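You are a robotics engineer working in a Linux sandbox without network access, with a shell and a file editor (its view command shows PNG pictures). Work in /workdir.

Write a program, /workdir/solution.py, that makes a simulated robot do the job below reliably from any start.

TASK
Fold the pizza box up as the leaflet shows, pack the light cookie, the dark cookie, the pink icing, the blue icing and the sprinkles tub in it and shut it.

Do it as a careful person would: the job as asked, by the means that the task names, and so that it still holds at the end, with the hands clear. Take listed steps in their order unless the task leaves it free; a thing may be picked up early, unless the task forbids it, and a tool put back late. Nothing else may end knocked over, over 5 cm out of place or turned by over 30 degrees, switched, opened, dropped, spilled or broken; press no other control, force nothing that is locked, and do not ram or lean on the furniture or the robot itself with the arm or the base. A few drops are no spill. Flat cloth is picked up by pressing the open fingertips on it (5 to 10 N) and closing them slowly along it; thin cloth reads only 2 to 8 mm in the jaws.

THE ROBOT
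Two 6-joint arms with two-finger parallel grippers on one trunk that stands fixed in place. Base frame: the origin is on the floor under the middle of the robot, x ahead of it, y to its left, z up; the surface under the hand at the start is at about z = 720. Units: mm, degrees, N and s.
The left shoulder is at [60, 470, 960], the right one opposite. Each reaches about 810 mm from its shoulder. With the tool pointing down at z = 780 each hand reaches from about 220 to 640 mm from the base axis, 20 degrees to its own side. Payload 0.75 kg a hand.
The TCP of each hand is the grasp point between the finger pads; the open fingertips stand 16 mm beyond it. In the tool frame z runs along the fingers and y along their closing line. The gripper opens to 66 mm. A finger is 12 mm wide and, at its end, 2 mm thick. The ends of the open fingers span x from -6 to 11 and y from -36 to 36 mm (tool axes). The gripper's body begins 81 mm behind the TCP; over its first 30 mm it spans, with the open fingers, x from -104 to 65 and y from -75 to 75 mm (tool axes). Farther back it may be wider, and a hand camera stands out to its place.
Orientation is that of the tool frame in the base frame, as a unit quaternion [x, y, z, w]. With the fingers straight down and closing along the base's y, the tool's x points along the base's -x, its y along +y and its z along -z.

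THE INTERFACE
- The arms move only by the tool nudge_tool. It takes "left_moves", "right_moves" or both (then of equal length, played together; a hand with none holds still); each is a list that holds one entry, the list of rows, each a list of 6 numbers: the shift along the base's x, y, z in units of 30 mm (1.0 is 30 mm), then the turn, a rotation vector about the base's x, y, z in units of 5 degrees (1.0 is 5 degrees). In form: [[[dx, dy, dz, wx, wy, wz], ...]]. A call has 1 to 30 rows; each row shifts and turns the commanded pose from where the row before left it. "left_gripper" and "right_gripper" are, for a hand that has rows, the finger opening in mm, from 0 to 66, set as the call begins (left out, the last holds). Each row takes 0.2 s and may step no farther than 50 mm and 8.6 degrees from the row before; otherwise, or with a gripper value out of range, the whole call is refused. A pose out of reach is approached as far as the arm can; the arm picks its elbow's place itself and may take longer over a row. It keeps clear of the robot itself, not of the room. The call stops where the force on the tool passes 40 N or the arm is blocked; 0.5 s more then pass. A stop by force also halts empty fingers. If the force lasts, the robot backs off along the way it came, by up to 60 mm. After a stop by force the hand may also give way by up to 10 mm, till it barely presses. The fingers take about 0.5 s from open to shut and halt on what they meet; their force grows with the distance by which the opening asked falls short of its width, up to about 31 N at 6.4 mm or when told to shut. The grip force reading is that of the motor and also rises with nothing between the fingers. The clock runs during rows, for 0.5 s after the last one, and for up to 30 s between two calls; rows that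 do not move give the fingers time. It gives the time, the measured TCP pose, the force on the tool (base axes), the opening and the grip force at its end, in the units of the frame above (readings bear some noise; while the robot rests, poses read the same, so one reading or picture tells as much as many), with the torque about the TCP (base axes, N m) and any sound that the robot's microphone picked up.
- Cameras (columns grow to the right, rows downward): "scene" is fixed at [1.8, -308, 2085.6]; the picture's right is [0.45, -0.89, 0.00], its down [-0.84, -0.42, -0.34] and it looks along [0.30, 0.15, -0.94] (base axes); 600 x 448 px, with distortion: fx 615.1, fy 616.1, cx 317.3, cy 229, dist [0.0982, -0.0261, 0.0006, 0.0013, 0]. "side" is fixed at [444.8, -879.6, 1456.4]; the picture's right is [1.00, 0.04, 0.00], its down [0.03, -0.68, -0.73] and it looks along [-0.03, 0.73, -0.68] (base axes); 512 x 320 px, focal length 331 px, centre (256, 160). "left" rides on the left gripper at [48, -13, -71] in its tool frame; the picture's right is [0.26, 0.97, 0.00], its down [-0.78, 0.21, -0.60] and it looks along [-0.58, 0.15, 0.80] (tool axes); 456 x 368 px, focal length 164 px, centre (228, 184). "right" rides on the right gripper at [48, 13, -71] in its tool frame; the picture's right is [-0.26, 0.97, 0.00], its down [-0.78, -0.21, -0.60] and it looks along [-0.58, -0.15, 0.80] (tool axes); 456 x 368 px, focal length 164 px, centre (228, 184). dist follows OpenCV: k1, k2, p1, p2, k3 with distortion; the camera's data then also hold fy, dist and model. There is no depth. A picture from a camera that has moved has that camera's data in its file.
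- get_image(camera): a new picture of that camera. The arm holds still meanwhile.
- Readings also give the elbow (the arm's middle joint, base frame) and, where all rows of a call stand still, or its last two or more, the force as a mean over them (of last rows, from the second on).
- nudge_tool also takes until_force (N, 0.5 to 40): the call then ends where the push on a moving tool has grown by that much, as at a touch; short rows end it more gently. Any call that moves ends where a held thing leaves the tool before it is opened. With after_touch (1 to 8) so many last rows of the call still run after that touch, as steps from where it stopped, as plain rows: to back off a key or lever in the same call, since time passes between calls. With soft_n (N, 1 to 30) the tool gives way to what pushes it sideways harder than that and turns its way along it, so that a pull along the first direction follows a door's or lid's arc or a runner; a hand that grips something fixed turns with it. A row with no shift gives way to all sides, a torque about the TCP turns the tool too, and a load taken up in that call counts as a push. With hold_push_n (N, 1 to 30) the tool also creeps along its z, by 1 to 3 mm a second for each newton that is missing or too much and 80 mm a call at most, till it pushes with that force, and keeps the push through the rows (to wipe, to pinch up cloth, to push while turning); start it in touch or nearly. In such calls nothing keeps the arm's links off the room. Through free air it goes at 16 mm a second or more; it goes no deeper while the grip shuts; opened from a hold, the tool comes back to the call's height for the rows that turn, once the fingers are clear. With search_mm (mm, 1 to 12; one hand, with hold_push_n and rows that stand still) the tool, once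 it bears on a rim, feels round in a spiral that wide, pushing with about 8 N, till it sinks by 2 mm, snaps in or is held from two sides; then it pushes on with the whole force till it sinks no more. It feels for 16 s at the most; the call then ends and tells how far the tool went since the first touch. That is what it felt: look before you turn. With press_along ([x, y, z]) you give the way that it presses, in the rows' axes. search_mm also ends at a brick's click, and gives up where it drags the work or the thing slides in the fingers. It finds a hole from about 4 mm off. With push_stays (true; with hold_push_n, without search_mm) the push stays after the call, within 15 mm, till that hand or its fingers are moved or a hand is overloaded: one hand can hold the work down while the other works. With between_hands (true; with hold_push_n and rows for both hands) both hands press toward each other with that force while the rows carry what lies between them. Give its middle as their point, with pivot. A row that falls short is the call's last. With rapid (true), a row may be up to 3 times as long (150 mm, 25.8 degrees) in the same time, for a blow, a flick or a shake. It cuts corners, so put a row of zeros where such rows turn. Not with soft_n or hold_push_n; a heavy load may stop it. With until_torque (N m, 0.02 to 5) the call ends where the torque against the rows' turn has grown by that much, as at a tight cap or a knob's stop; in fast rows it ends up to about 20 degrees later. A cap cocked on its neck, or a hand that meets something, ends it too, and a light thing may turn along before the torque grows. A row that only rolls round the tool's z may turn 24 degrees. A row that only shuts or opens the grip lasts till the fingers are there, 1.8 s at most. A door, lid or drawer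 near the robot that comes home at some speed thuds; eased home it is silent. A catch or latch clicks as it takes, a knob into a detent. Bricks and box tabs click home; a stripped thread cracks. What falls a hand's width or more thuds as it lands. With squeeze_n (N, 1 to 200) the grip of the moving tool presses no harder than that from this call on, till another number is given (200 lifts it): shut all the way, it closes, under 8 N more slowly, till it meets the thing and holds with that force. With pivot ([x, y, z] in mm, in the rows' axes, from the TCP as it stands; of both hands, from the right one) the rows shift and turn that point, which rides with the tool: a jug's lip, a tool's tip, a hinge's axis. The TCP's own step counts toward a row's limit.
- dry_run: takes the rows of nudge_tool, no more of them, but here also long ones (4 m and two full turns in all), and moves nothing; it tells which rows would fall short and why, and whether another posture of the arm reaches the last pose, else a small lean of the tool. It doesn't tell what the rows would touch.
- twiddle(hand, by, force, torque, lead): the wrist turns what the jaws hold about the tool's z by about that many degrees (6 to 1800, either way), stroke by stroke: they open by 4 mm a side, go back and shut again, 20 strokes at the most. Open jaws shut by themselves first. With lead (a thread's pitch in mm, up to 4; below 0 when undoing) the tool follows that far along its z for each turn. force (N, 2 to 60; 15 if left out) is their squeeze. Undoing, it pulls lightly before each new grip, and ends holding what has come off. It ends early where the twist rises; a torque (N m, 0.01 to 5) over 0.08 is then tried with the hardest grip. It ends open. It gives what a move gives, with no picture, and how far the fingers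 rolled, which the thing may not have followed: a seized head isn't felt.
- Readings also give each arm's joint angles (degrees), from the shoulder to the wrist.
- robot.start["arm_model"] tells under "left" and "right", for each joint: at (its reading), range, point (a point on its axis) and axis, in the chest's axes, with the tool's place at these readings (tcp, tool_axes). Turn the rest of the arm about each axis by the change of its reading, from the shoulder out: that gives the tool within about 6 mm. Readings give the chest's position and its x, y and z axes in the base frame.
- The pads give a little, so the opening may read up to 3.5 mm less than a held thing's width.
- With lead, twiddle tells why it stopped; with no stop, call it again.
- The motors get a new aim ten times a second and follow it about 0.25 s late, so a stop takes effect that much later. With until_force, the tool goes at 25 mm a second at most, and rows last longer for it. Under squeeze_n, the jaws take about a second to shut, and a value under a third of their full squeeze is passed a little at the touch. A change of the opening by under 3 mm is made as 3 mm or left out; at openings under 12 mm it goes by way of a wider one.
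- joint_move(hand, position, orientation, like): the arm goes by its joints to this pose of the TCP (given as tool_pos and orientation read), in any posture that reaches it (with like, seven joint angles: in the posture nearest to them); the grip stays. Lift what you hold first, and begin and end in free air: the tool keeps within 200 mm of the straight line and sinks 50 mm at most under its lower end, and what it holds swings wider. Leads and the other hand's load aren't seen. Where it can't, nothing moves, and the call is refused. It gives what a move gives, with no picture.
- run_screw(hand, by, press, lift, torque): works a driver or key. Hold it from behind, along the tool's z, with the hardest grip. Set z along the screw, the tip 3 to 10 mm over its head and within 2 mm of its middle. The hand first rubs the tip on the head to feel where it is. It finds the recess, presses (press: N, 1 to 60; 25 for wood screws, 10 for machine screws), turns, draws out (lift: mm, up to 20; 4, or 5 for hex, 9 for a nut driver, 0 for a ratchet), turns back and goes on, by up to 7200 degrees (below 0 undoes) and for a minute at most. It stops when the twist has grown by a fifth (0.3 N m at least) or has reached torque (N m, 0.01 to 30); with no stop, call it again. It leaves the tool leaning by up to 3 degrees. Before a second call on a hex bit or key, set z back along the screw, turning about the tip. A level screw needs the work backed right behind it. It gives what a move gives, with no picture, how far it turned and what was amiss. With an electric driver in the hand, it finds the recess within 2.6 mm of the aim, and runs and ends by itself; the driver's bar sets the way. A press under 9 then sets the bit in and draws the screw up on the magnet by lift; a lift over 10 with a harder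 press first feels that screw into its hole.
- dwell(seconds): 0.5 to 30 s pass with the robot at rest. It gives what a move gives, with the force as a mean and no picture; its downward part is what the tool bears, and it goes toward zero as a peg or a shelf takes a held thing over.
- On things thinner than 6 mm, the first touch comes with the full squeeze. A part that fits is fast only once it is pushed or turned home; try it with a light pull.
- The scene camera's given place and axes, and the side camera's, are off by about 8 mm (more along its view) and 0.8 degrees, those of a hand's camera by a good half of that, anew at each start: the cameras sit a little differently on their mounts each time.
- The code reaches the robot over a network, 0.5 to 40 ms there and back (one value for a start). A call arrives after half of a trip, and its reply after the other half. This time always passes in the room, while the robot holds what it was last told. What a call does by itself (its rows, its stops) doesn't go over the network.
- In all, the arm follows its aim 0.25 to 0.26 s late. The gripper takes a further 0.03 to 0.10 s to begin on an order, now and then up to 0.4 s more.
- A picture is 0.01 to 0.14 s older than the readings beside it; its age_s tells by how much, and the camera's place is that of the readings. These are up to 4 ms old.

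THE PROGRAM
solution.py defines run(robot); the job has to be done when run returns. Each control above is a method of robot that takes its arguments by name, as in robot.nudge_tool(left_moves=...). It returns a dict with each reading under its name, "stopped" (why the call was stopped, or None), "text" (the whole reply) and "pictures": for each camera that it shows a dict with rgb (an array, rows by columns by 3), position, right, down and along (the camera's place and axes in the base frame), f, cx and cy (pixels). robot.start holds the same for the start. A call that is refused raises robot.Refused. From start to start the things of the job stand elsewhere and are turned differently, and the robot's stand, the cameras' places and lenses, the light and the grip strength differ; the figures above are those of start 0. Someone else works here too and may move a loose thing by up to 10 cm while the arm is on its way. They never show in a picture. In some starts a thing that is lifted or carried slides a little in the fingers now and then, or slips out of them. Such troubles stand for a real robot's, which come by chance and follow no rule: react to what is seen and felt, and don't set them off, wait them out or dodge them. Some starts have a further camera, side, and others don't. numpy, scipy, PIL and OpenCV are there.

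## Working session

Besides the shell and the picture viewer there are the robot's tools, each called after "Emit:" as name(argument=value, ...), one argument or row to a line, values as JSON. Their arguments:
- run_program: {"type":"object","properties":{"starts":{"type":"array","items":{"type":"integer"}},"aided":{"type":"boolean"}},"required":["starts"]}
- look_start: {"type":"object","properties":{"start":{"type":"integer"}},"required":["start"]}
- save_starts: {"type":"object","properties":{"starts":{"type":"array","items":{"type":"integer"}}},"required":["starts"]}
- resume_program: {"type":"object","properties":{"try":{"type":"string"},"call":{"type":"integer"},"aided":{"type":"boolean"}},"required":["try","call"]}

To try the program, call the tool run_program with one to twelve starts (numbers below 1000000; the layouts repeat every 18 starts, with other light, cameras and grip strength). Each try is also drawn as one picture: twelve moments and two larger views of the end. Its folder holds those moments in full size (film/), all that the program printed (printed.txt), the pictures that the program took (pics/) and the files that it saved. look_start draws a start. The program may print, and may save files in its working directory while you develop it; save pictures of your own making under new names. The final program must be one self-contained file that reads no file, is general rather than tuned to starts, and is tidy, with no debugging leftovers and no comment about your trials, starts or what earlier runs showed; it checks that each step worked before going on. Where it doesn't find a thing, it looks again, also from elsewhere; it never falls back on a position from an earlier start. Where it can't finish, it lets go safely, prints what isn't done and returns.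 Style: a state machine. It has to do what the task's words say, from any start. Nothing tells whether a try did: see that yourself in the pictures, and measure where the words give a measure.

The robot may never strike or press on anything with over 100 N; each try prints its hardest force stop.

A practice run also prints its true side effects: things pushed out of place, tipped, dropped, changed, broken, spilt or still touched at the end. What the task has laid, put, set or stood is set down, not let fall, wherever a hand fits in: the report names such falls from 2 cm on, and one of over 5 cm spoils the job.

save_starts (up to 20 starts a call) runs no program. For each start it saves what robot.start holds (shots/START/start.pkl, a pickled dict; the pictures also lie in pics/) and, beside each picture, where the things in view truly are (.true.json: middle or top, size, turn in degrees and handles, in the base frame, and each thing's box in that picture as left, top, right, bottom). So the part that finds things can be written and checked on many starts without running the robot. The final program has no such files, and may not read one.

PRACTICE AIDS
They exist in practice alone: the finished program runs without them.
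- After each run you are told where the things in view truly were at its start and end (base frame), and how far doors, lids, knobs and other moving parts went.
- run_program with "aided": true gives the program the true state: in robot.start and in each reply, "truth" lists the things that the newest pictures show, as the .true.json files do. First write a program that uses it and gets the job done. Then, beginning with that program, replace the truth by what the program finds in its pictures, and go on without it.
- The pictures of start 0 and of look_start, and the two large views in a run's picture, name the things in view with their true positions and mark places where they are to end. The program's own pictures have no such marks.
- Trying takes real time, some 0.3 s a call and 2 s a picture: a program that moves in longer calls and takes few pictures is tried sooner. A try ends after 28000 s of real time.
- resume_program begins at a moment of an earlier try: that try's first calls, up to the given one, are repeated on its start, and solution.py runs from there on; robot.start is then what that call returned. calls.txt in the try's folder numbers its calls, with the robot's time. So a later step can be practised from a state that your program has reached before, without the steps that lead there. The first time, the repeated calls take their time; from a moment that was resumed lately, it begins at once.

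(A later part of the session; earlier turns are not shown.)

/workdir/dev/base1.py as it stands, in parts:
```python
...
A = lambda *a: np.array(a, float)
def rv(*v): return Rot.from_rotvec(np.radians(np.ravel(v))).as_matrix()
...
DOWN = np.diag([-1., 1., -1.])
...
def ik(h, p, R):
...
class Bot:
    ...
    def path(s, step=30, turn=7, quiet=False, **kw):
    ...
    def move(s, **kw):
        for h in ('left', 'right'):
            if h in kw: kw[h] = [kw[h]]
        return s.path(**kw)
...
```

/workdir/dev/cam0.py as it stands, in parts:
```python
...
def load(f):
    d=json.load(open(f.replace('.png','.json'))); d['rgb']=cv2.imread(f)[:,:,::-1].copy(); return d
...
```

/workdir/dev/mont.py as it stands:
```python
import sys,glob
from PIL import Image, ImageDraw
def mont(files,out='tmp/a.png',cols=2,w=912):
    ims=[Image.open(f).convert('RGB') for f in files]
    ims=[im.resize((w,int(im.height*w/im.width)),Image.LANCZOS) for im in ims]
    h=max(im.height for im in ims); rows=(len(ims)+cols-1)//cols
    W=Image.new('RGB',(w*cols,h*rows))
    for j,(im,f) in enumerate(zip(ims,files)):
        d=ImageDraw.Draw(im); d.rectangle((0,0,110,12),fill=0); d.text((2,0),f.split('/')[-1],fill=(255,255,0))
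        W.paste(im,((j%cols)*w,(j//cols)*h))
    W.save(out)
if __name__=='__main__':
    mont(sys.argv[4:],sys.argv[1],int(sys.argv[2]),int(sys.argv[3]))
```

Emit:
run_program(
  starts=[13],
  aided=true,
)

```text
start 13: the program ran to its end; ended at 30 s after 41 calls; force stops 0; side effects: none; picture: runs/003_start13/film.png
truly, at the start (base frame, mm): pizza box middle [358.0, -161.0, 721.0], turned -180.0 degrees; light cookie middle [331.0, 256.0, 732.0], turned -92.0 degrees; pizza box inside top [358.0, -163.0, 723.0], turned -180.0 degrees; dark cookie middle [341.0, 179.0, 732.0], turned -72.0 degrees; pink icing middle [418.0, 253.0, 735.0], turned -92.0 degrees; blue icing middle [426.0, 176.0, 735.0], turned -92.0 degrees; sprinkles tub middle [500.0, 212.0, 735.0], turned -92.0 degrees; pizza box right front ear middle [242.0, -39.0, 721.0], turned to -0.0 degrees (shut 90.0, open 0.0); pizza box front wall middle [358.0, -40.0, 721.0], turned to -0.0 degrees (shut 90.0, open 0.0); pizza box wall top middle [358.0, -13.0, 721.0], turned to -0.0 degrees (shut 90.0, open 0.0); pizza box inner wall middle [358.0, 14.0, 721.0], turned to 0.0 degrees (shut 90.0, open 0.0); pizza box right side middle [243.0, -162.0, 721.0], turned to 0.0 degrees (shut 90.0, open 0.0); teal party tray middle [412.0, 215.0, 725.0], turned -92.0 degrees; pizza box left front ear middle [473.0, -38.0, 721.0], turned to -0.0 degrees (shut 90.0, open 0.0); pizza box left side middle [474.0, -161.0, 721.0], turned to 0.0 degrees (shut 90.0, open 0.0); pizza box right back ear middle [243.0, -282.0, 721.0], turned to 0.0 degrees (shut 90.0, open 0.0)
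truly, at the end (base frame, mm): pizza box middle [351.0, -167.0, 722.0], turned 175.0 degrees; light cookie middle [331.0, 256.0, 732.0], turned -92.0 degrees; pizza box inside top [351.0, -169.0, 723.0], turned 175.0 degrees; dark cookie middle [341.0, 179.0, 732.0], turned -72.0 degrees; pink icing middle [418.0, 253.0, 735.0], turned -92.0 degrees; blue icing middle [426.0, 176.0, 735.0], turned -92.0 degrees; sprinkles tub middle [500.0, 212.0, 735.0], turned -92.0 degrees; pizza box front wall middle [360.0, -47.0, 722.0], turned to 0.0 degrees (shut 90.0, open 0.0); pizza box wall top middle [363.0, -20.0, 722.0], turned to -0.0 degrees (shut 90.0, open 0.0); pizza box inner wall middle [365.0, 7.0, 722.0], turned to -0.0 degrees (shut 90.0, open 0.0); pizza box right front ear middle [245.0, -36.0, 722.0], turned to 0.0 degrees (shut 90.0, open 0.0); pizza box left side middle [466.0, -177.0, 722.0], turned to 1.1 degrees (shut 90.0, open 0.0); pizza box right side middle [235.0, -158.0, 722.0], turned to 0.0 degrees (shut 90.0, open 0.0); pizza box left front ear middle [476.0, -55.0, 722.0], turned to 0.0 degrees (shut 90.0, open 0.0); pizza box left back ear middle [456.0, -296.0, 722.0], turned to 0.0 degrees (shut 90.0, open 0.0); pizza box back wall middle [341.0, -288.0, 722.0], turned to -0.0 degrees (shut 90.0, open 0.0)
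truly, parts that move: pizza box right front ear turns from 90 (shut) to 0 (open) degrees: -0 at the start, -0 to -0 on the way, 0 at the end; pizza box front wall turns from 90 (shut) to 0 (open) degrees: -0 at the start, -0 to -0 on the way, 0 at the end; pizza box wall top turns from 90 (shut) to 0 (open) degrees: -0 at the start, -0 to -0 on the way, -0 at the end; pizza box inner wall turns from 90 (shut) to 0 (open) degrees: 0 at the start, 0 to 0 on the way, -0 at the end; pizza box right side turns from 90 (shut) to 0 (open) degrees: 0 at the start, 0 to 0 on the way, 0 at the end; pizza box left front ear turns from 90 (shut) to 0 (open) degrees: -0 at the start, -0 to -0 on the way, 0 at the end; pizza box left side turns from 90 (shut) to 0 (open) degrees: 0 at the start, 0 to 1.1 on the way, 1.1 at the end; pizza box right back ear turns from 90 (shut) to 0 (open) degrees: 0 at the start, 0 to 0 on the way, 0 at the end
 box [362.0, -167.0, 721.0] 180.0 0 {}
11 right tip [ 476.3 -203.9  727.7] err [-2.  -3.5  2.2] [-1.3 -0.4  0. ] F [20.4, 10.6, 2.7] gap 65.8 0.1  
      box [362.0, -168.0, 721.0] 180.0 0 {}
12 right tip [ 474.5 -204.3  727.5] err [ 1.2 -4.   2. ] [-1.  -0.7  0. ] F [23.3, 10.6, -0.7] gap 66.0 0.1  
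      box [362.0, -168.0, 721.0] 180.0 0 {}
13 right tip [ 470.8 -205.   727.4] err [ 2.4 -4.8  1.9] [-0.9 -0.9  0. ] F [24.1, 10.5, 0.2] gap 66.0 0.0  
      box [362.0, -168.0, 721.0] 180.0 0 {}
14 right tip [ 467.2 -207.7  727.4] err [ 3.8 -7.4  1.9] [-1.1 -0.9 -0.1] F [25.7, 9.4, -1.3] gap 66.0 0.6  
      box [360.0, -169.0, 722.0] 179.0 0 {}
15 right tip [ 464.8 -209.5  727.4] err [ 6.4 -9.2  1.9] [-1.2 -1.  -0.3] F [25.7, 8.1, -0.6] gap 66.0 0.1  
      box [358.0, -169.0, 722.0] 178.0 0 {}
19 right tip [ 462.7 -211.2  727.3] err [  4.5 -10.8  -4.8] [-1.5 -0.9 -0.5] F [24.2, 6.9, -4.7] gap 66.0 0.0  
      box [356.0, -170.0, 721.0] 177.0 0 {}
20 right tip [ 459.2 -213.8  728.5] err [  3.  -13.3 -10.5] [-2.1 -0.3 -0.7] F [23.5, 6.7, -8.8] gap 66.0 0.1  
      box [354.0, -170.0, 722.0] 176.0 0 {'left side': 0.7}
24 right tip [ 447.7 -205.8  732.9] err [ -5.3  -5.3 -12.7] [-1.9  0.7  0. ] F [17.8, 9.6, -8.5] gap 66.0 0.0  
      box [352.0, -171.0, 721.0] 175.0 0 {'left side': 1.1}
25 right tip [ 441.8 -205.8  743.2] err [ -4.7  -5.3 -10.9] [-1.8  0.7  0.3] F [16.3, 10.6, -8.9] gap 66.0 0.0  
      box [352.0, -171.0, 721.0] 175.0 0 {'left side': 1.1}
29 right tip [ 431.8 -206.1  750.8] err [-6.1 -5.5 -9.8] [-2.1  1.1  0.4] F [17.8, 11.0, -6.8] gap 66.0 0.0  
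      box [352.0, -171.0, 721.0] 175.0 0 {'left side': 1.1}
30 right tip [ 422.7 -206.4  755.3] err [-5.3 -5.8 -9.4] [-2.   1.   0.4] F [17.7, 10.7, -6.1] gap 66.0 0.1  
      box [352.0, -171.0, 721.0] 175.0 0 {'left side': 1.1}
31 right tip [ 412.4 -206.9  758. ] err [-5.  -6.3 -8.1] [-2.   0.9  0.4] F [17.0, 10.7, -5.9] gap 66.0 0.1  
      box [352.0, -171.0, 721.0] 175.0 0 {'left side': 1.1}
35 right tip [ 432.3 -202.7  771.8] err [-5.5 -2.4  5.8] [-1.1 -0.5  0.1] F [-16.5, -9.9, 2.0] gap 66.0 0.1  
      box [352.0, -171.0, 721.0] 175.0 0 {'left side': 1.1}
36 right tip [ 430.8 -203.8  833. ] err [ -6.5  -3.2 -13.2] [-2.1  1.5  0.5] F [-4.1, -2.0, -7.6] gap 66.0 0.1  
      box [352.0, -171.0, 721.0] 175.0 0 {'left side': 1.1}
40 left tip [335.3 -88.6 767.7] err [ -4.4   6.1 -26. ] [ 1.5  1.2 -0.4] F [6.0, -13.4, -7.6] gap 0.0 25.1  
      box [351.0, -167.0, 722.0] 175.0 0 {'left side': 1.1}
```

```bash
cd /workdir; head -20 runs/003_start13/printed.txt; P=runs/003_start13/pics; ls $P | grep png | tr '\n' ' '; python3 dev/mont.py tmp/a.png 3 620 $(ls $P/*.png | tail -n +5 | head -12)
```

```text
1 left tip [338.8   5.6 948.2] err [-1.   5.5 -1.7] [ 0.3  0.7 -0.3] F [-6.8, 10.6, 0.2] gap 0.0 25.3  
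1 right tip [ 480.  -201.7  862.6] err [-3.3 -1.4  4.1] [-1.1 -0.5  0.7] F [-23.2, -12.1, -2.3] gap 66.0 0.1  
      box [358.0, -161.0, 721.0] -180.0 0 {}
2 left tip [337.5 -88.1 746.7] err [-2.3  6.8 -3.2] [ 0.6  0.6 -0.3] F [-6.1, 15.0, 5.9] gap 0.0 25.2  
2 right tip [ 482.5 -200.9  762.6] err [-0.9 -0.6  9.1] [-1.  -0.9  0. ] F [5.8, 3.6, 3.2] gap 66.0 0.1  
      box [358.0, -161.0, 721.0] -180.0 0 {}
6 left tip [340.7 -95.3 727.6] err [ 0.7 -0.  13.4] [-1.1 -0.2 -0.4] F [-7.5, 16.9, 17.1] gap 0.0 25.6  
      box [361.0, -167.0, 722.0] 180.0 0 {}
7 right tip [ 480.4 -202.2  733.1] err [-2.9 -1.9  7.6] [-1.1 -0.6  0.1] F [-5.3, -2.9, 4.4] gap 66.0 0.0  
      box [362.0, -167.0, 721.0] 180.0 0 {}
11 right tip [ 476.3 -203.9  727.7] err [-2.  -3.5  2.2] [-1.3 -0.4  0. ] F [20.4, 10.6, 2.7] gap 65.8 0.1  
      box [362.0, -168.0, 721.0] 180.0 0 {}
12 right tip [ 474.5 -204.3  727.5] err [ 1.2 -4.   2. ] [-1.  -0.7  0. ] F [23.3, 10.6, -0.7] gap 66.0 0.1  
      box [362.0, -168.0, 721.0] 180.0 0 {}
13 right tip [ 470.8 -205.   727.4] err [ 2.4 -4.8  1.9] [-0.9 -0.9  0. ] F [24.1, 10.5, 0.2] gap 66.0 0.0  
      box [362.0, -168.0, 721.0] 180.0 0 {}
14 right tip [ 467.2 -207.7  727.4] err [ 3.8 -7.4  1.9] [-1.1 -0.9 -0.1] F [25.7, 9.4, -1.3] gap 66.0 0.6  
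      box [360.0, -169.0, 722.0] 179.0 0 {}
15 right tip [ 464.8 -209.5  727.4] err [ 6.4 -9.2  1.9] [-1.2 -1.  -0.3] F [25.7, 8.1, -0.6] gap 66.0 0.1  
      box [358.0, -169.0, 722.0] 178.0 0 {}
000_left.png 000_right.png 000_scene.png 000_side.png 004_right.png 005_left.png 006_side.png 009_right.png 010_left.png 011_side.png 018_right.png 019_left.png 020_side.png 023_right.png 024_left.png 025_side.png 029_right.png 030_left.png 031_side.png 035_right.png 036_left.png 037_side.png 041_right.png 042_left.png 043_side.png 
```

View /workdir/tmp/a.png

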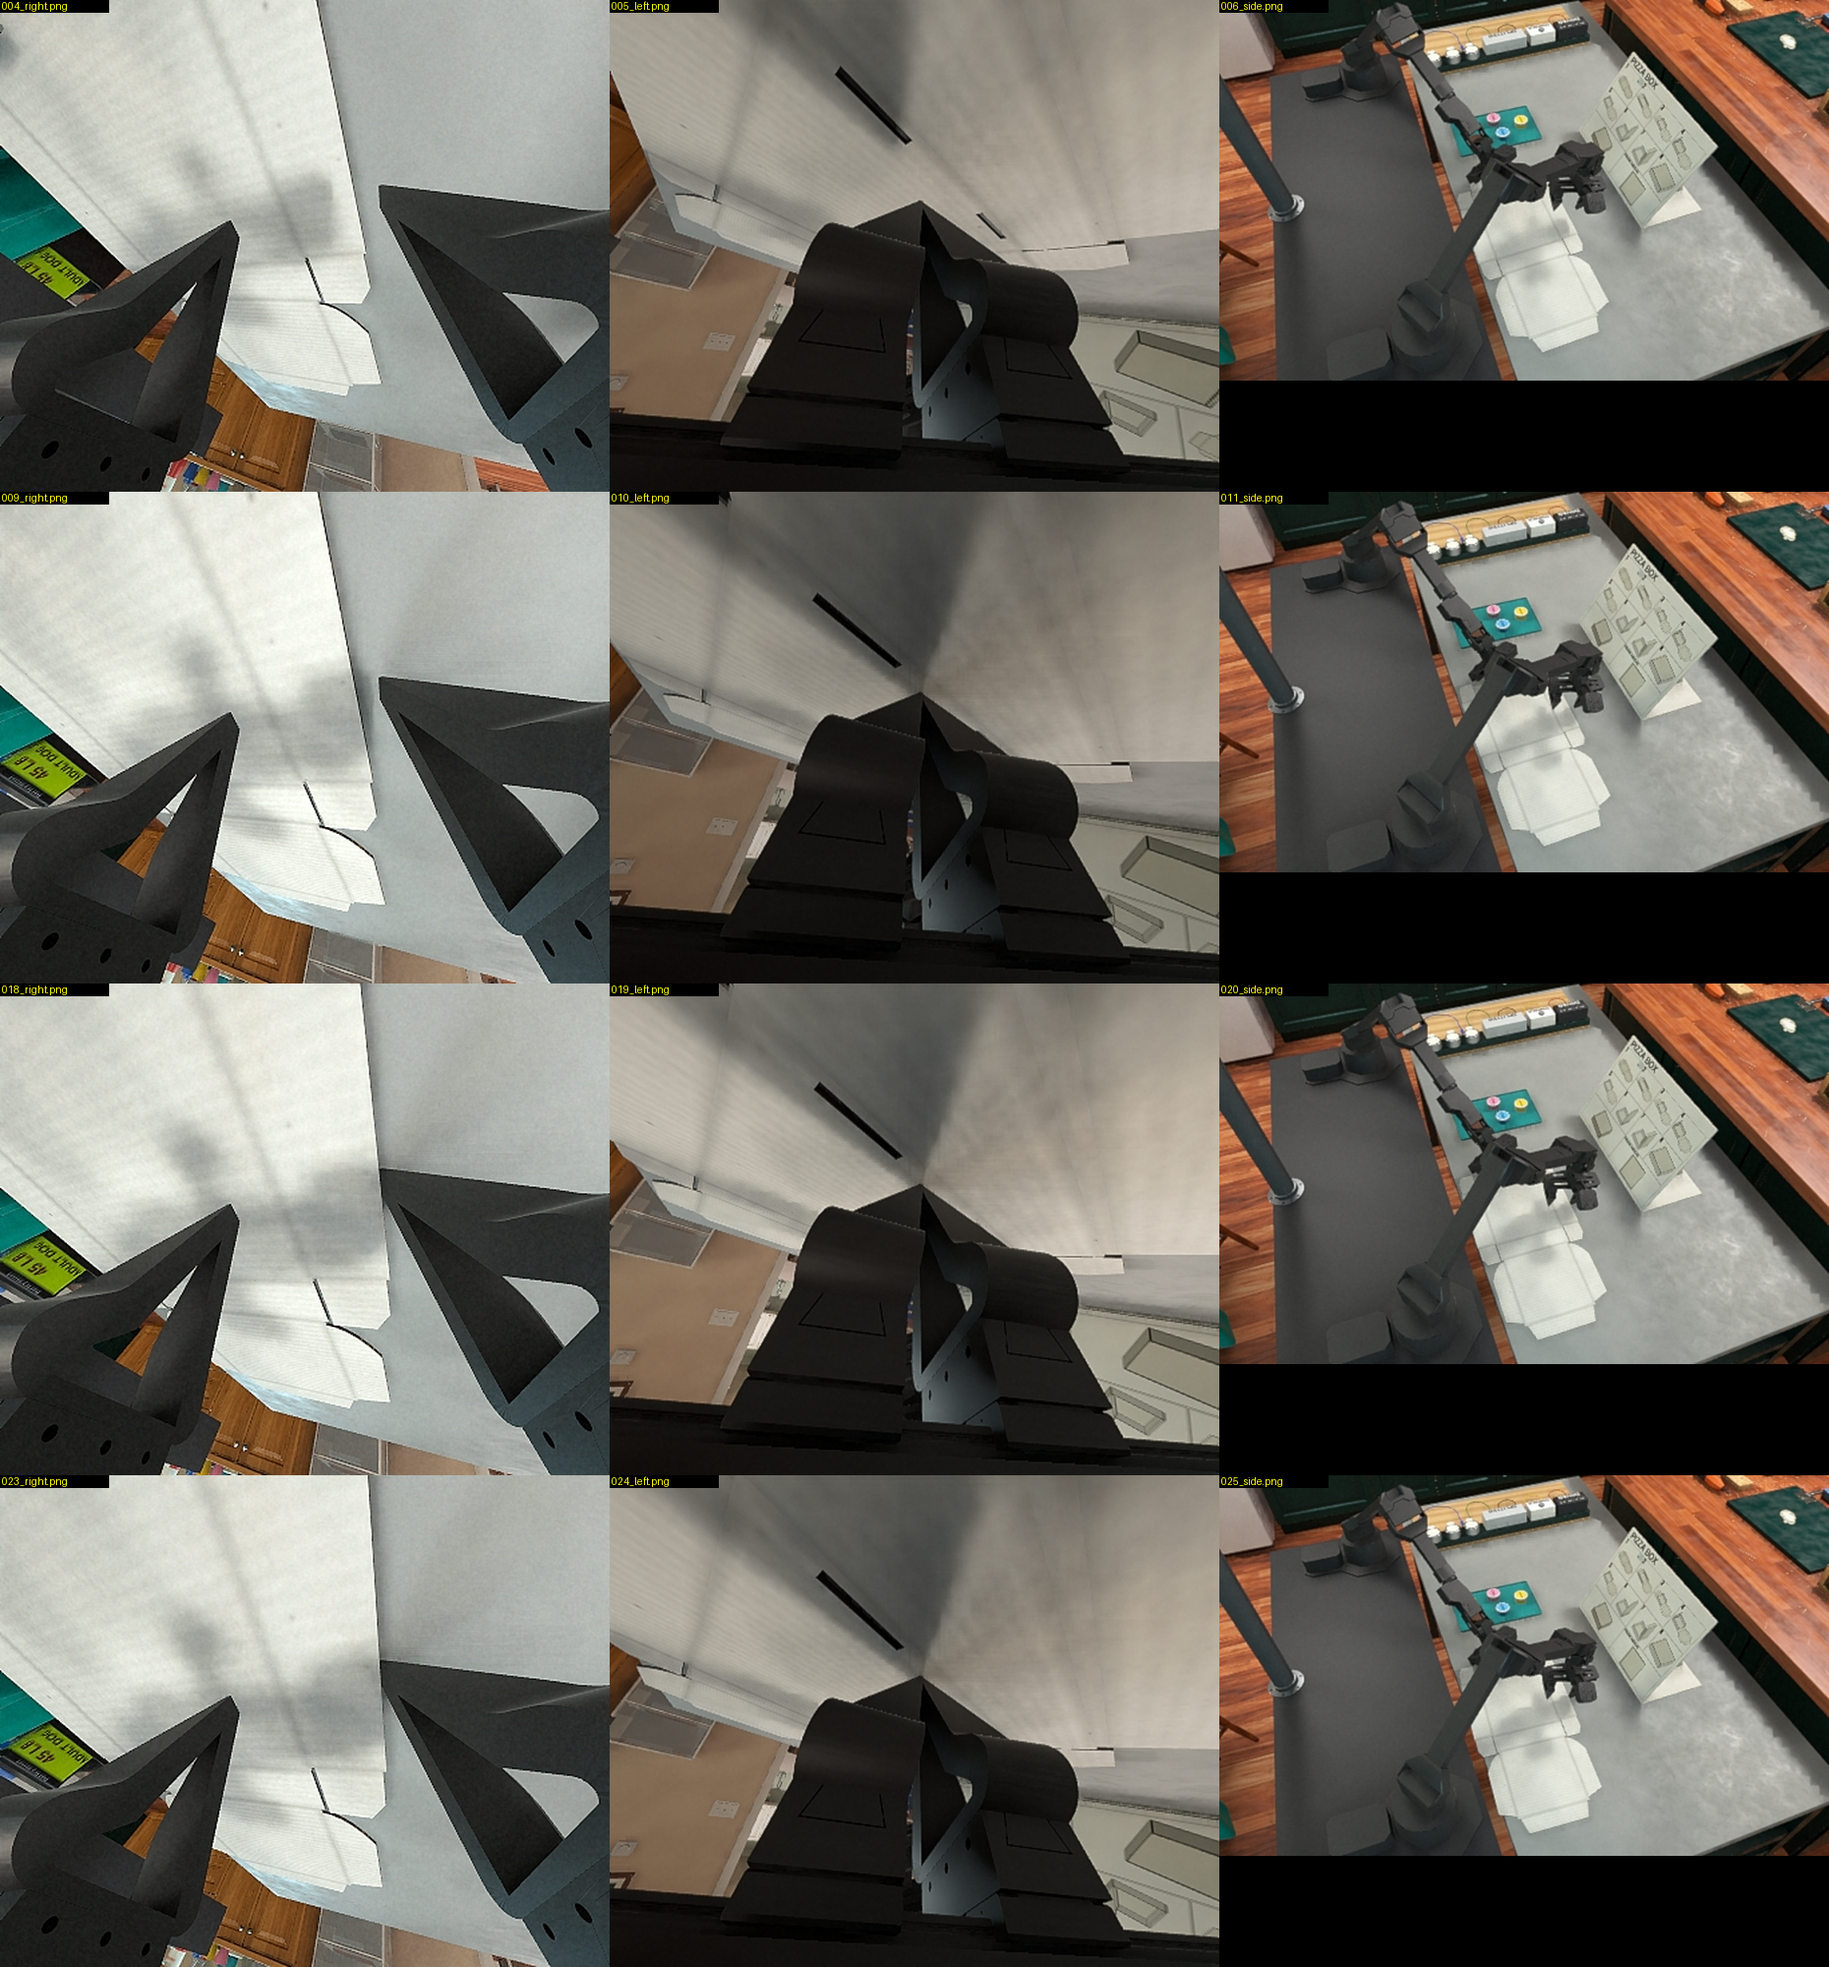

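```bash
cd /workdir; sed -i 's/- 11.31/- 11.24/; s/305.94/305.85/' dev/base1.py; cat dev/base1.py > solution.py; cat >> solution.py <<'E'
def run(robot):
    b = Bot(robot)
    rng = np.random.default_rng(1)
    rec = []
    def go(h, p, R, pic=True, **kw):
        b.move(**{h: (p, R)}, quiet=True, **kw)
        r = {k: v for k, v in b.last.items() if k not in ('truth', 'text')}
        im = robot.get_image(camera=h)['pictures'][h] if pic else None
        rec.append((h, b.cmd[h], r, im))
    b.move(right=(A(420, -620, 1000), DOWN), left=(A(350, 330, 1000), DOWN))
    sc = [robot.get_image(camera=c)['pictures'][c] for c in ('scene', 'side')]
    for p, R in [(A(400, -250, 900), DOWN), (A(400, -200, 850), rv(0,0,90)@DOWN), (A(380, -150, 860), rv(0,0,-90)@DOWN), (A(420, -200, 830), rv(0,25,0)@DOWN), (A(380, -250, 830), rv(30,0,0)@rv(0,0,20)@DOWN), (A(380, -300, 830), rv(-30,0,0)@rv(0,0,45)@DOWN)]:
        go('right', p, R)
        for k in range(5):
            go('right', p + rng.normal(size=3) * 20, rv(rng.normal(size=3) * 6) @ R)
        go('right', p, R)
    for k in range(8): go('right', A(380+3*k, -300, 830), b.cmd['right'][1], pic=False)
    for k in range(16): go('right', A(380+21-3*k, -300, 830), b.cmd['right'][1], pic=False)
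    for k in range(12): go('right', A(356, -300, 830+3*k), b.cmd['right'][1], pic=False)
    b.move(right=(A(420, -620, 1000), DOWN))
    for p, R in [(A(350, 30, 880), rv(0,0,-90)@DOWN), (A(350, -20, 830), rv(0,0,-60)@DOWN), (A(350, -60, 850), rv(0,0,-60)@rv(0,-20,0)@DOWN), (A(400, 0, 830), rv(0,0,-120)@DOWN)]:
        go('left', p, R)
        for k in range(5):
            go('left', p + rng.normal(size=3) * 15, rv(rng.normal(size=3) * 6) @ R)
        go('left', p, R)
    pickle.dump((sc, rec), open('log.pkl', 'wb'))
E
```

```text
(no output)
```

Emit:
run_program(
  starts=[13,1,10],
)

```text
start 13: the program ran to its end; ended at 125 s after 180 calls; force stops 0; side effects: none; picture: runs/004_start13/film.png
truly, at the start (base frame, mm): pizza box middle [358.0, -161.0, 721.0], turned -180.0 degrees; light cookie middle [331.0, 256.0, 732.0], turned -92.0 degrees; pizza box inside top [358.0, -163.0, 723.0], turned -180.0 degrees; dark cookie middle [341.0, 179.0, 732.0], turned -72.0 degrees; pink icing middle [418.0, 253.0, 735.0], turned -92.0 degrees; blue icing middle [426.0, 176.0, 735.0], turned -92.0 degrees; sprinkles tub middle [500.0, 212.0, 735.0], turned -92.0 degrees; pizza box right front ear middle [242.0, -39.0, 721.0], turned to -0.0 degrees (shut 90.0, open 0.0); pizza box front wall middle [358.0, -40.0, 721.0], turned to -0.0 degrees (shut 90.0, open 0.0); pizza box wall top middle [358.0, -13.0, 721.0], turned to -0.0 degrees (shut 90.0, open 0.0); pizza box inner wall middle [358.0, 14.0, 721.0], turned to 0.0 degrees (shut 90.0, open 0.0); pizza box right side middle [243.0, -162.0, 721.0], turned to 0.0 degrees (shut 90.0, open 0.0); teal party tray middle [412.0, 215.0, 725.0], turned -92.0 degrees; pizza box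 left front ear middle [473.0, -38.0, 721.0], turned to -0.0 degrees (shut 90.0, open 0.0); pizza box left side middle [474.0, -161.0, 721.0], turned to 0.0 degrees (shut 90.0, open 0.0); pizza box right back ear middle [243.0, -282.0, 721.0], turned to 0.0 degrees (shut 90.0, open 0.0)
truly, at the end (base frame, mm): pizza box middle [358.0, -161.0, 721.0], turned -180.0 degrees; light cookie middle [331.0, 256.0, 732.0], turned -92.0 degrees; pizza box inside top [358.0, -163.0, 723.0], turned -180.0 degrees; dark cookie middle [341.0, 179.0, 732.0], turned -72.0 degrees; pink icing middle [418.0, 253.0, 735.0], turned -92.0 degrees; blue icing middle [426.0, 176.0, 735.0], turned -92.0 degrees; sprinkles tub middle [500.0, 212.0, 735.0], turned -92.0 degrees; pizza box inner wall middle [358.0, 14.0, 721.0], turned to 0.0 degrees (shut 90.0, open 0.0); pizza box wall top middle [358.0, -13.0, 721.0], turned to -0.0 degrees (shut 90.0, open 0.0); pizza box front wall middle [358.0, -40.0, 721.0], turned to -0.0 degrees (shut 90.0, open 0.0); pizza box left front ear middle [473.0, -38.0, 721.0], turned to -0.0 degrees (shut 90.0, open 0.0); pizza box right front ear middle [242.0, -39.0, 721.0], turned to -0.0 degrees (shut 90.0, open 0.0); pizza box left side middle [474.0, -161.0, 721.0], turned to 0.0 degrees (shut 90.0, open 0.0); teal party tray middle [412.0, 215.0, 725.0], turned -92.0 degrees; pizza box right side middle [243.0, -162.0, 721.0], turned to 0.0 degrees (shut 90.0, open 0.0); pizza box back wall middle [359.0, -282.0, 721.0], turned to -0.0 degrees (shut 90.0, open 0.0)
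truly, parts that move: pizza box right front ear turns from 90 (shut) to 0 (open) degrees: -0 at the start, -0 to -0 on the way, -0 at the end; pizza box front wall turns from 90 (shut) to 0 (open) degrees: -0 at the start, -0 to -0 on the way, -0 at the end; pizza box wall top turns from 90 (shut) to 0 (open) degrees: -0 at the start, -0 to -0 on the way, -0 at the end; pizza box inner wall turns from 90 (shut) to 0 (open) degrees: 0 at the start, 0 to 0 on the way, 0 at the end; pizza box right side turns from 90 (shut) to 0 (open) degrees: 0 at the start, 0 to 0 on the way, 0 at the end; pizza box left front ear turns from 90 (shut) to 0 (open) degrees: -0 at the start, -0 to -0 on the way, -0 at the end; pizza box left side turns from 90 (shut) to 0 (open) degrees: 0 at the start, 0 to 0 on the way, 0 at the end; pizza box right back ear turns from 90 (shut) to 0 (open) degrees: 0 at the start, 0 to 0 on the way, 0 at the end
1 left tip [350.4 328.1 981.8] err [ 0.7 -2.  -2.2] [ 0.2  0.9 -0.1] F [13.4, -7.9, 3.9] gap 66.0 0.0  
1 right tip [ 418.  -617.9  989.2] err [-1.9  1.7  5.2] [ 1.3  0.2 -0.3] F [-14.7, 6.8, -6.4] gap 66.0 0.1  
80 right tip [ 417.6 -619.7  989.9] err [-2.4  0.   5.9] [1.  0.1 0.2] F [-13.6, 6.2, -5.8] gap 66.0 0.0

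start 1: the program ran to its end; ended at 122 s after 180 calls; force stops 0; side effects: none; picture: runs/004_start1/film.png
truly, at the start (base frame, mm): pizza box middle [375.0, -152.0, 721.0], turned 146.0 degrees; light cookie middle [334.0, 212.0, 732.0], turned -92.0 degrees; pizza box inside top [374.0, -153.0, 723.0], turned 146.0 degrees; dark cookie middle [344.0, 136.0, 732.0], turned -72.0 degrees; pink icing middle [421.0, 209.0, 735.0], turned -92.0 degrees; blue icing middle [429.0, 133.0, 735.0], turned -92.0 degrees; sprinkles tub middle [503.0, 168.0, 735.0], turned -92.0 degrees; teal party tray middle [415.0, 171.0, 725.0], turned -92.0 degrees; pizza box right side middle [280.0, -86.0, 721.0], turned to 0.0 degrees (shut 90.0, open 0.0); pizza box right front ear middle [349.0, 15.0, 721.0], turned to 0.0 degrees (shut 90.0, open 0.0); pizza box right back ear middle [212.0, -186.0, 721.0], turned to 0.0 degrees (shut 90.0, open 0.0); pizza box front wall middle [444.0, -52.0, 721.0], turned to -0.0 degrees (shut 90.0, open 0.0); pizza box wall top middle [459.0, -29.0, 721.0], turned to -0.0 degrees (shut 90.0, open 0.0); pizza box back wall middle [307.0, -251.0, 721.0], turned to -0.0 degrees (shut 90.0, open 0.0); pizza box inner wall middle [474.0, -7.0, 721.0], turned to -0.0 degrees (shut 90.0, open 0.0); pizza box left side middle [471.0, -217.0, 721.0], turned to -0.0 degrees (shut 90.0, open 0.0)
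truly, at the end (base frame, mm): pizza box middle [375.0, -152.0, 721.0], turned 146.0 degrees; light cookie middle [334.0, 212.0, 732.0], turned -92.0 degrees; pizza box inside top [374.0, -153.0, 723.0], turned 146.0 degrees; dark cookie middle [344.0, 136.0, 732.0], turned -72.0 degrees; blue icing middle [429.0, 133.0, 735.0], turned -92.0 degrees; sprinkles tub middle [503.0, 168.0, 735.0], turned -92.0 degrees; pizza box right front ear middle [349.0, 15.0, 721.0], turned to 0.0 degrees (shut 90.0, open 0.0); pizza box wall top middle [459.0, -29.0, 721.0], turned to -0.0 degrees (shut 90.0, open 0.0); pizza box front wall middle [444.0, -52.0, 721.0], turned to -0.0 degrees (shut 90.0, open 0.0); pizza box inner wall middle [474.0, -7.0, 721.0], turned to -0.0 degrees (shut 90.0, open 0.0); pizza box right side middle [280.0, -86.0, 721.0], turned to 0.0 degrees (shut 90.0, open 0.0); teal party tray middle [415.0, 171.0, 725.0], turned -92.0 degrees; pizza box left front ear middle [540.0, -116.0, 721.0], turned to -0.0 degrees (shut 90.0, open 0.0); pizza box left side middle [471.0, -217.0, 721.0], turned to -0.0 degrees (shut 90.0, open 0.0); pizza box right back ear middle [212.0, -186.0, 721.0], turned to 0.0 degrees (shut 90.0, open 0.0); pizza box back wall middle [307.0, -251.0, 721.0], turned to -0.0 degrees (shut 90.0, open 0.0)
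truly, parts that move: pizza box right side turns from 90 (shut) to 0 (open) degrees: 0 at the start, 0 to 0 on the way, 0 at the end; pizza box right front ear turns from 90 (shut) to 0 (open) degrees: 0 at the start, 0 to 0 on the way, 0 at the end; pizza box right back ear turns from 90 (shut) to 0 (open) degrees: 0 at the start, 0 to 0 on the way, 0 at the end; pizza box front wall turns from 90 (shut) to 0 (open) degrees: -0 at the start, -0 to -0 on the way, -0 at the end; pizza box wall top turns from 90 (shut) to 0 (open) degrees: -0 at the start, -0 to -0 on the way, -0 at the end; pizza box back wall turns from 90 (shut) to 0 (open) degrees: -0 at the start, -0 to -0 on the way, -0 at the end; pizza box inner wall turns from 90 (shut) to 0 (open) degrees: -0 at the start, -0 to -0 on the way, -0 at the end; pizza box left side turns from 90 (shut) to 0 (open) degrees: -0 at the start, -0 to -0 on the way, -0 at the end
1 left tip [351.4 328.2 982.5] err [ 1.5 -1.9 -1.5] [0.2 0.5 0.1] F [14.0, -7.7, 4.3] gap 65.9 0.1  
1 right tip [ 417.3 -620.   988.1] err [-2.7 -0.3  4.1] [ 1.1  0.  -0.1] F [-13.3, 7.6, -6.2] gap 65.9 0.0  
80 right tip [ 418.9 -617.7  988.6] err [-1.   2.   4.6] [1.1 0.3 0.3] F [-14.4, 6.0, -5.9] gap 65.9 0.0

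start 10: the program ran to its end; ended at 122 s after 180 calls; force stops 0; side effects: none; picture: runs/004_start10/film.png
truly, at the start (base frame, mm): pizza box middle [393.0, -168.0, 721.0], turned -165.0 degrees; light cookie middle [464.0, 98.0, 732.0], turned 88.0 degrees; pizza box inside top [394.0, -170.0, 723.0], turned -165.0 degrees; dark cookie middle [454.0, 174.0, 732.0], turned 108.0 degrees; pink icing middle [377.0, 101.0, 735.0], turned 88.0 degrees; blue icing middle [369.0, 177.0, 735.0], turned 88.0 degrees; sprinkles tub middle [295.0, 142.0, 735.0], turned 88.0 degrees; pizza box right side middle [281.0, -197.0, 721.0], turned to 0.0 degrees (shut 90.0, open 0.0); pizza box back wall middle [423.0, -285.0, 721.0], turned to -0.0 degrees (shut 90.0, open 0.0); pizza box left side middle [505.0, -139.0, 721.0], turned to 0.0 degrees (shut 90.0, open 0.0); pizza box front wall middle [363.0, -51.0, 721.0], turned to -0.0 degrees (shut 90.0, open 0.0); pizza box right back ear middle [311.0, -314.0, 721.0], turned to 0.0 degrees (shut 90.0, open 0.0); pizza box wall top middle [356.0, -25.0, 721.0], turned to -0.0 degrees (shut 90.0, open 0.0); pizza box right front ear middle [251.0, -79.0, 721.0], turned to -0.0 degrees (shut 90.0, open 0.0); pizza box left back ear middle [535.0, -256.0, 721.0], turned to 0.0 degrees (shut 90.0, open 0.0); teal party tray middle [383.0, 139.0, 725.0], turned 88.0 degrees
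truly, at the end (base frame, mm): pizza box middle [393.0, -168.0, 721.0], turned -165.0 degrees; light cookie middle [464.0, 98.0, 732.0], turned 88.0 degrees; pizza box inside top [394.0, -170.0, 723.0], turned -165.0 degrees; dark cookie middle [454.0, 174.0, 732.0], turned 108.0 degrees; pink icing middle [377.0, 101.0, 735.0], turned 88.0 degrees; blue icing middle [369.0, 177.0, 735.0], turned 88.0 degrees; sprinkles tub middle [295.0, 142.0, 735.0], turned 88.0 degrees; pizza box inner wall middle [349.0, 1.0, 721.0], turned to 0.0 degrees (shut 90.0, open 0.0); pizza box wall top middle [356.0, -25.0, 721.0], turned to -0.0 degrees (shut 90.0, open 0.0); pizza box front wall middle [363.0, -51.0, 721.0], turned to -0.0 degrees (shut 90.0, open 0.0); pizza box left front ear middle [474.0, -21.0, 721.0], turned to -0.0 degrees (shut 90.0, open 0.0); teal party tray middle [383.0, 139.0, 725.0], turned 88.0 degrees; pizza box right front ear middle [251.0, -79.0, 721.0], turned to -0.0 degrees (shut 90.0, open 0.0); pizza box left side middle [505.0, -139.0, 721.0], turned to 0.0 degrees (shut 90.0, open 0.0); pizza box right side middle [281.0, -197.0, 721.0], turned to 0.0 degrees (shut 90.0, open 0.0); pizza box lid flap middle [480.0, -505.0, 721.0], turned to 0.0 degrees (shut 90.0, open 0.0)
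truly, parts that move: pizza box right side turns from 90 (shut) to 0 (open) degrees: 0 at the start, 0 to 0 on the way, 0 at the end; pizza box back wall turns from 90 (shut) to 0 (open) degrees: -0 at the start, -0 to -0 on the way, -0 at the end; pizza box left side turns from 90 (shut) to 0 (open) degrees: 0 at the start, 0 to 0 on the way, 0 at the end; pizza box front wall turns from 90 (shut) to 0 (open) degrees: -0 at the start, -0 to -0 on the way, -0 at the end; pizza box right back ear turns from 90 (shut) to 0 (open) degrees: 0 at the start, 0 to 0 on the way, 0 at the end; pizza box wall top turns from 90 (shut) to 0 (open) degrees: -0 at the start, -0 to -0 on the way, -0 at the end; pizza box right front ear turns from 90 (shut) to 0 (open) degrees: -0 at the start, -0 to -0 on the way, -0 at the end; pizza box left back ear turns from 90 (shut) to 0 (open) degrees: 0 at the start, 0 to 0 on the way, 0 at the end
1 left tip [350.3 328.  982.4] err [ 0.5 -2.1 -1.6] [0.3 0.7 0.3] F [13.0, -8.0, 3.4] gap 66.0 0.0  
1 right tip [ 417.1 -615.3  988.3] err [-2.9  4.5  4.3] [ 0.8 -0.1  0.1] F [-13.2, 5.3, -5.1] gap 66.0 0.0  
80 right tip [ 418.7 -616.4  988. ] err [-1.4  3.5  4. ] [ 0.5 -0.2  0.3] F [-12.3, 5.9, -5.2] gap 66.0 0.0
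```

```bash
cd /workdir; ls runs
```

```text
002_start0
003_start13
004_start1
004_start10
004_start13
```

```bash
cd /workdir; cat > tmp/j.py <<'E'
import sys; sys.path.insert(0,'dev')
from base1 import *
np.set_printoptions(precision=2)
sc,rec=pickle.load(open('runs/004_start13/log.pkl','rb'))
prev={}
for i,(h,c,r,im) in enumerate(rec):
    qc=ik(h,*c); qm=np.delete(A(*r[h+'_joint angles']),2)
    qk=ik(h,A(*r[h+'_tool_pos']),Rot.from_quat(r[h+'_orientation']).as_matrix())
    if h in prev and (i<16 or 42<=i<92): print(i,h[0],'dq',np.round(qc-prev[h],1),'err',qk-qc,'mod',np.round(qm-qk,1))
    prev[h]=qc
E
python3 tmp/j.py
```

```text
1 r dq [  3.    7.6 -12.6  -3.4  14.    1.3] err [-0.47 -0.98  0.5   0.5   0.01 -0.59] mod [-0.  -0.1  0.1  0.  -0.  -0. ]
2 r dq [ -1.5  -9.   13.3   5.2 -14.   -3.9] err [-0.2   1.25 -0.99  0.3   1.13 -0.25] mod [-0.  -0.  -0.  -0.1 -0.  -0. ]
3 r dq [-2.3 -1.   5.2  1.9 -5.1  1.7] err [-0.07  0.83 -0.9   0.25  1.41 -0.42] mod [ 0.  -0.  -0.   0.1 -0.  -0.1]
4 r dq [ 0.2  4.4 -8.4 -1.2 13.3 -6.6] err [-0.39 -1.45  0.83  0.71 -0.1  -0.22] mod [-0.   0.1  0.   0.   0.1 -0. ]
5 r dq [  1.1 -11.1  16.5  -4.1 -10.6   7.6] err [-0.98  0.36 -0.7   0.98  1.07 -1.55] mod [ 0.   0.  -0.  -0.  -0.   0.1]
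6 r dq [ -0.5   9.2 -14.    1.6   2.3   0. ] err [-0.45 -1.45  1.05  0.29 -0.03 -0.46] mod [ 0.   0.1 -0.1 -0.1  0.  -0. ]
7 r dq [  5.5   9.4  -4.1   0.   -5.3 -84.5] err [-0.97 -0.56 -0.43  1.48  2.66 -0.9 ] mod [ 0.  -0.1  0.1 -0.1 -0.1 -0.1]
8 r dq [-11.1   3.4  -3.   15.2  -1.2 -23.3] err [-0.51 -0.01 -0.89  0.14  2.85 -0.08] mod [ 0.  -0.1  0.1 -0.1 -0.1  0. ]
9 r dq [ 10.4 -11.2  15.6 -20.9  -9.5  30.4] err [-1.44  1.3  -1.22  2.81  2.06 -3.24] mod [-0.   0.  -0.  -0.1  0.1  0. ]
10 r dq [-1.5  6.  -8.9  6.4  8.7 -6.6] err [-0.81 -0.5  -0.11  1.33  1.74 -1.55] mod [ 0.  -0.   0.1 -0.  -0.   0. ]
11 r dq [  3.3   8.6 -16.5  -1.6  14.6   4. ] err [-1.05 -0.28 -0.15  1.28  1.52 -1.21] mod [ 0.   0.  -0.  -0.1 -0.   0. ]
12 r dq [ -2.7 -11.5  16.9  -5.  -17.7  -0.8] err [-0.71  1.99 -1.98  1.89  2.76 -1.71] mod [-0. -0.  0. -0.  0. -0.]
13 r dq [ 1.5  4.7 -4.1  5.9  5.1 -3.7] err [-0.9  -0.5  -0.38  1.19  1.83 -1.19] mod [-0.   0.1 -0.1  0.   0.1 -0.1]
14 r dq [  6.5   2.1  -5.7   0.    3.7 186.5] err [ 0.15 -0.92  0.3  -1.29  1.09  0.58] mod [ 0.1  0.  -0.  -0.   0.   0. ]
15 r dq [ 1.9  6.1 -6.1 -3.8  5.8  6.3] err [ 0.15 -1.1   0.82 -1.23  0.8   0.35] mod [ 0.   0.1 -0.1  0.  -0.   0. ]
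42 r dq [0. 0. 0. 0. 0. 0.] err [-0.56  0.39  0.6   0.89  0.94 -1.92] mod [ 0.   0.  -0.1  0.   0.  -0.1]
43 r dq [-0.3  0.3 -0.6 -0.1  0.2 -0.3] err [-0.47  0.15  0.64  0.97  0.84 -1.58] mod [-0.  -0.   0.  -0.  -0.  -0.1]
44 r dq [-0.3  0.3 -0.6 -0.1  0.2 -0.3] err [-0.46 -0.27  0.58  0.99  0.68 -1.6 ] mod [-0.1  0.1 -0.   0.1 -0.   0. ]
45 r dq [-0.3  0.3 -0.6 -0.1  0.2 -0.3] err [-0.48 -0.61  0.75  1.08  0.45 -1.51] mod [ 0.   0.1  0.   0.   0.  -0. ]
46 r dq [-0.3  0.3 -0.6 -0.1  0.2 -0.3] err [-0.64 -0.94  0.7   1.05  0.42 -1.56] mod [ 0.   0.1 -0.   0.   0.1 -0.1]
47 r dq [-0.3  0.3 -0.6 -0.1  0.2 -0.3] err [-0.42 -1.26  0.7   1.09  0.58 -1.41] mod [-0.   0.  -0.1  0.   0.  -0.1]
48 r dq [-0.2  0.3 -0.6 -0.1  0.2 -0.3] err [-0.51 -1.55  0.56  1.18  0.55 -1.57] mod [ 0.  -0.  -0.  -0.1  0.1  0. ]
49 r dq [-0.2  0.3 -0.6 -0.1  0.2 -0.3] err [-0.53 -1.73  0.85  1.16  0.44 -1.54] mod [ 0.1  0.  -0.1 -0.   0.1  0. ]
50 r dq [0. 0. 0. 0. 0. 0.] err [-0.54 -1.71  0.79  1.17  0.48 -1.56] mod [ 0.1  0.  -0.  -0.   0.1  0. ]
51 r dq [ 0.2 -0.3  0.6  0.1 -0.2  0.3] err [-0.79 -1.36  0.13  1.1   0.67 -1.88] mod [ 0.1 -0.   0.  -0.   0.   0.1]
52 r dq [ 0.2 -0.3  0.6  0.1 -0.2  0.3] err [-0.76 -0.98 -0.33  0.94  0.97 -1.89] mod [ 0.   0.1  0.   0.1 -0.1 -0. ]
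53 r dq [ 0.3 -0.3  0.6  0.1 -0.2  0.3] err [-0.71 -0.63 -0.35  0.85  1.08 -1.78] mod [-0.   0.  -0.1  0.1  0.  -0.2]
54 r dq [ 0.3 -0.3  0.6  0.1 -0.2  0.3] err [-0.86 -0.33 -0.42  0.93  1.21 -2.11] mod [-0.  -0.  -0.  -0.  -0.   0.1]
55 r dq [ 0.3 -0.3  0.6  0.1 -0.2  0.3] err [-0.87 -0.06 -0.33  0.84  1.02 -1.98] mod [-0.1  0.  -0.1  0.   0.1 -0.1]
56 r dq [ 0.3 -0.3  0.6  0.1 -0.2  0.3] err [-0.85  0.34 -0.36  0.89  1.14 -1.98] mod [-0.  -0.   0.  -0.  -0.  -0.1]
57 r dq [ 0.3 -0.3  0.6  0.1 -0.2  0.3] err [-0.87  0.52 -0.52  0.89  1.11 -1.98] mod [ 0.   0.   0.1  0.  -0.  -0.1]
58 r dq [ 0.3 -0.3  0.6  0.1 -0.2  0.3] err [-0.99  0.47 -0.37  0.88  1.08 -2.08] mod [ 0.1 -0.   0.  -0.1 -0.  -0. ]
59 r dq [ 0.3 -0.3  0.6  0.1 -0.2  0.3] err [-0.93  0.25 -0.18  0.81  0.92 -1.97] mod [ 0.1  0.1 -0.2  0.   0.2 -0. ]
60 r dq [ 0.3 -0.3  0.6  0.1 -0.2  0.3] err [-0.95  0.13 -0.13  0.82  0.98 -2.02] mod [ 0.   0.1 -0.1 -0.   0.1 -0.1]
61 r dq [ 0.3 -0.3  0.6  0.1 -0.2  0.3] err [-0.97  0.22 -0.17  0.81  0.92 -2.01] mod [ 0.   0.1 -0.1 -0.   0.1 -0. ]
62 r dq [ 0.3 -0.3  0.6  0.1 -0.2  0.3] err [-0.94  0.28 -0.24  0.83  0.93 -1.99] mod [ 0.   0.1 -0.  -0.   0.1 -0.1]
63 r dq [ 0.3 -0.3  0.6  0.1 -0.2  0.3] err [-1.    0.09 -0.17  0.82  1.03 -2.09] mod [ 0.   0.1 -0.1 -0.   0.1 -0.1]
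64 r dq [ 0.3 -0.3  0.6  0.1 -0.2  0.3] err [-0.95  0.27 -0.45  0.82  1.28 -2.1 ] mod [-0.  -0.   0.   0.  -0.1 -0.1]
65 r dq [ 0.3 -0.3  0.6  0.1 -0.1  0.3] err [-0.95  0.29 -0.28  0.75  1.   -1.98] mod [-0.   0.1 -0.1  0.1  0.2 -0.1]
66 r dq [0. 0. 0. 0. 0. 0.] err [-0.98  0.29 -0.3   0.9   1.05 -2.1 ] mod [ 0.1 -0.   0.  -0.1  0.   0. ]
67 r dq [ 0.  -0.4 -0.1  0.1  0.4 -0.2] err [-0.81  0.34 -0.14  0.76  0.62 -1.75] mod [-0.   0.  -0.1  0.1  0.  -0. ]
68 r dq [ 0.  -0.4 -0.1  0.1  0.4 -0.2] err [-0.88  0.3  -0.02  0.88  0.51 -1.58] mod [ 0.   0.  -0.1 -0.1  0.1 -0. ]
69 r dq [ 0.  -0.4 -0.1  0.1  0.4 -0.2] err [-0.82  0.27  0.08  0.77  0.5  -1.55] mod [-0.   0.  -0.1  0.1  0.1 -0. ]
70 r dq [ 0.  -0.4 -0.1  0.1  0.4 -0.2] err [-0.8   0.26  0.19  0.82  0.5  -1.54] mod [-0.1  0.1 -0.1 -0.   0.  -0.1]
71 r dq [ 0.  -0.4 -0.1  0.1  0.4 -0.2] err [-0.85  0.36  0.22  0.93  0.68 -1.68] mod [-0.  -0.  -0.  -0.1  0.   0.1]
72 r dq [ 0.  -0.4 -0.1  0.1  0.4 -0.2] err [-0.79  0.3   0.28  0.85  0.74 -1.59] mod [ 0.   0.   0.   0.   0.  -0.1]
73 r dq [ 0.  -0.4 -0.1  0.1  0.4 -0.2] err [-0.84  0.21  0.44  0.92  0.63 -1.63] mod [ 0.1  0.1 -0.  -0.1  0.1  0. ]
74 r dq [ 0.  -0.4 -0.1  0.1  0.4 -0.2] err [-0.78  0.25  0.54  0.82  0.56 -1.49] mod [ 0.   0.1 -0.1  0.   0.1 -0.1]
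75 r dq [ 0.  -0.4 -0.1  0.1  0.4 -0.2] err [-0.83  0.35  0.54  0.84  0.56 -1.52] mod [ 0.1  0.  -0.1 -0.   0.2 -0.1]
76 r dq [ 0.  -0.3 -0.1  0.1  0.4 -0.2] err [-0.75  0.31  0.45  0.79  0.75 -1.47] mod [-0.   0.  -0.   0.1  0.  -0.1]
77 r dq [ 0.  -0.3 -0.1  0.1  0.4 -0.2] err [-0.75  0.41  0.5   0.77  0.62 -1.4 ] mod [-0.  -0.  -0.   0.   0.  -0.1]
79 l dq [  1.3  19.4 -32.1  -5.8  29.8  -6.3] err [-0.49  0.84 -1.72  1.29  1.78  0.12] mod [-0.  -0.   0.2 -0.1 -0.1 -0. ]
80 l dq [  0.8 -19.8  37.5   2.7 -35.1  16.8] err [-0.32  2.44 -1.07  0.88  1.54 -1.09] mod [-0.   0.1 -0.2  0.   0.2 -0. ]
81 l dq [ -4.9   7.2 -17.3  14.4   6.6 -14.5] err [-0.11 -0.47  0.98  0.62  0.22 -0.13] mod [ 0.   0.1 -0.1 -0.1  0.1 -0.1]
82 l dq [  7.1   4.6 -13.5 -22.7  20.4   9.9] err [-0.51 -0.07 -0.22  1.48  0.64 -0.71] mod [-0.  -0.   0.1  0.  -0.   0. ]
83 l dq [  0.6  -5.9  19.9   0.8 -14.6  -0.7] err [-0.52  2.32 -0.76  0.9   1.28 -0.51] mod [ 0.   0.  -0.1 -0.1  0.1  0. ]
84 l dq [-5.  -5.5  5.5 10.6 -7.1 -5.2] err [-0.18  2.15 -0.46  0.94  1.05 -0.09] mod [ 0.1 -0.  -0.  -0.1  0.1 -0. ]
85 l dq [  2.8  13.8 -16.2   0.    2.4  32.8] err [-0.37 -0.71  1.2   0.9  -0.32 -0.82] mod [-0.   0.1 -0.2  0.   0.2 -0.1]
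86 l dq [-0.6  0.5 -0.3  1.3 -3.5 -7.9] err [-0.13 -0.19  0.31  0.61  0.59 -0.3 ] mod [-0.1  0.1 -0.   0.1 -0.  -0.1]
87 l dq [ 1.9 -0.9  2.  -3.1  1.7 14.2] err [-0.34  0.74  0.47  0.82 -0.67 -0.58] mod [ 0.   0.   0.   0.1 -0.  -0.1]
88 l dq [  1.1  -4.7  10.4  -4.1 -11.4   1.5] err [-0.38  2.39 -0.54  1.09  0.91 -0.91] mod [-0.  -0.   0.1  0.  -0.1 -0. ]
89 l dq [  0.8   5.8 -14.7   2.5  15.7 -16.1] err [-0.5  -0.49  1.    0.92 -0.15 -0.3 ] mod [ 0.  0. -0. -0. -0.  0.]
90 l dq [-1.9  2.3  0.8 -2.8 -2.1  4.3] err [ 0.03 -0.47  0.1   0.9   0.46 -0.82] mod [-0.1 -0.   0.   0.1 -0.1 -0.1]
91 l dq [-1.4 -3.1  1.7  6.2 -0.3  4.1] err [-0.03  2.18  0.25  0.34  0.27 -0.42] mod [ 0.   0.1 -0.1  0.1  0.1  0. ]
```

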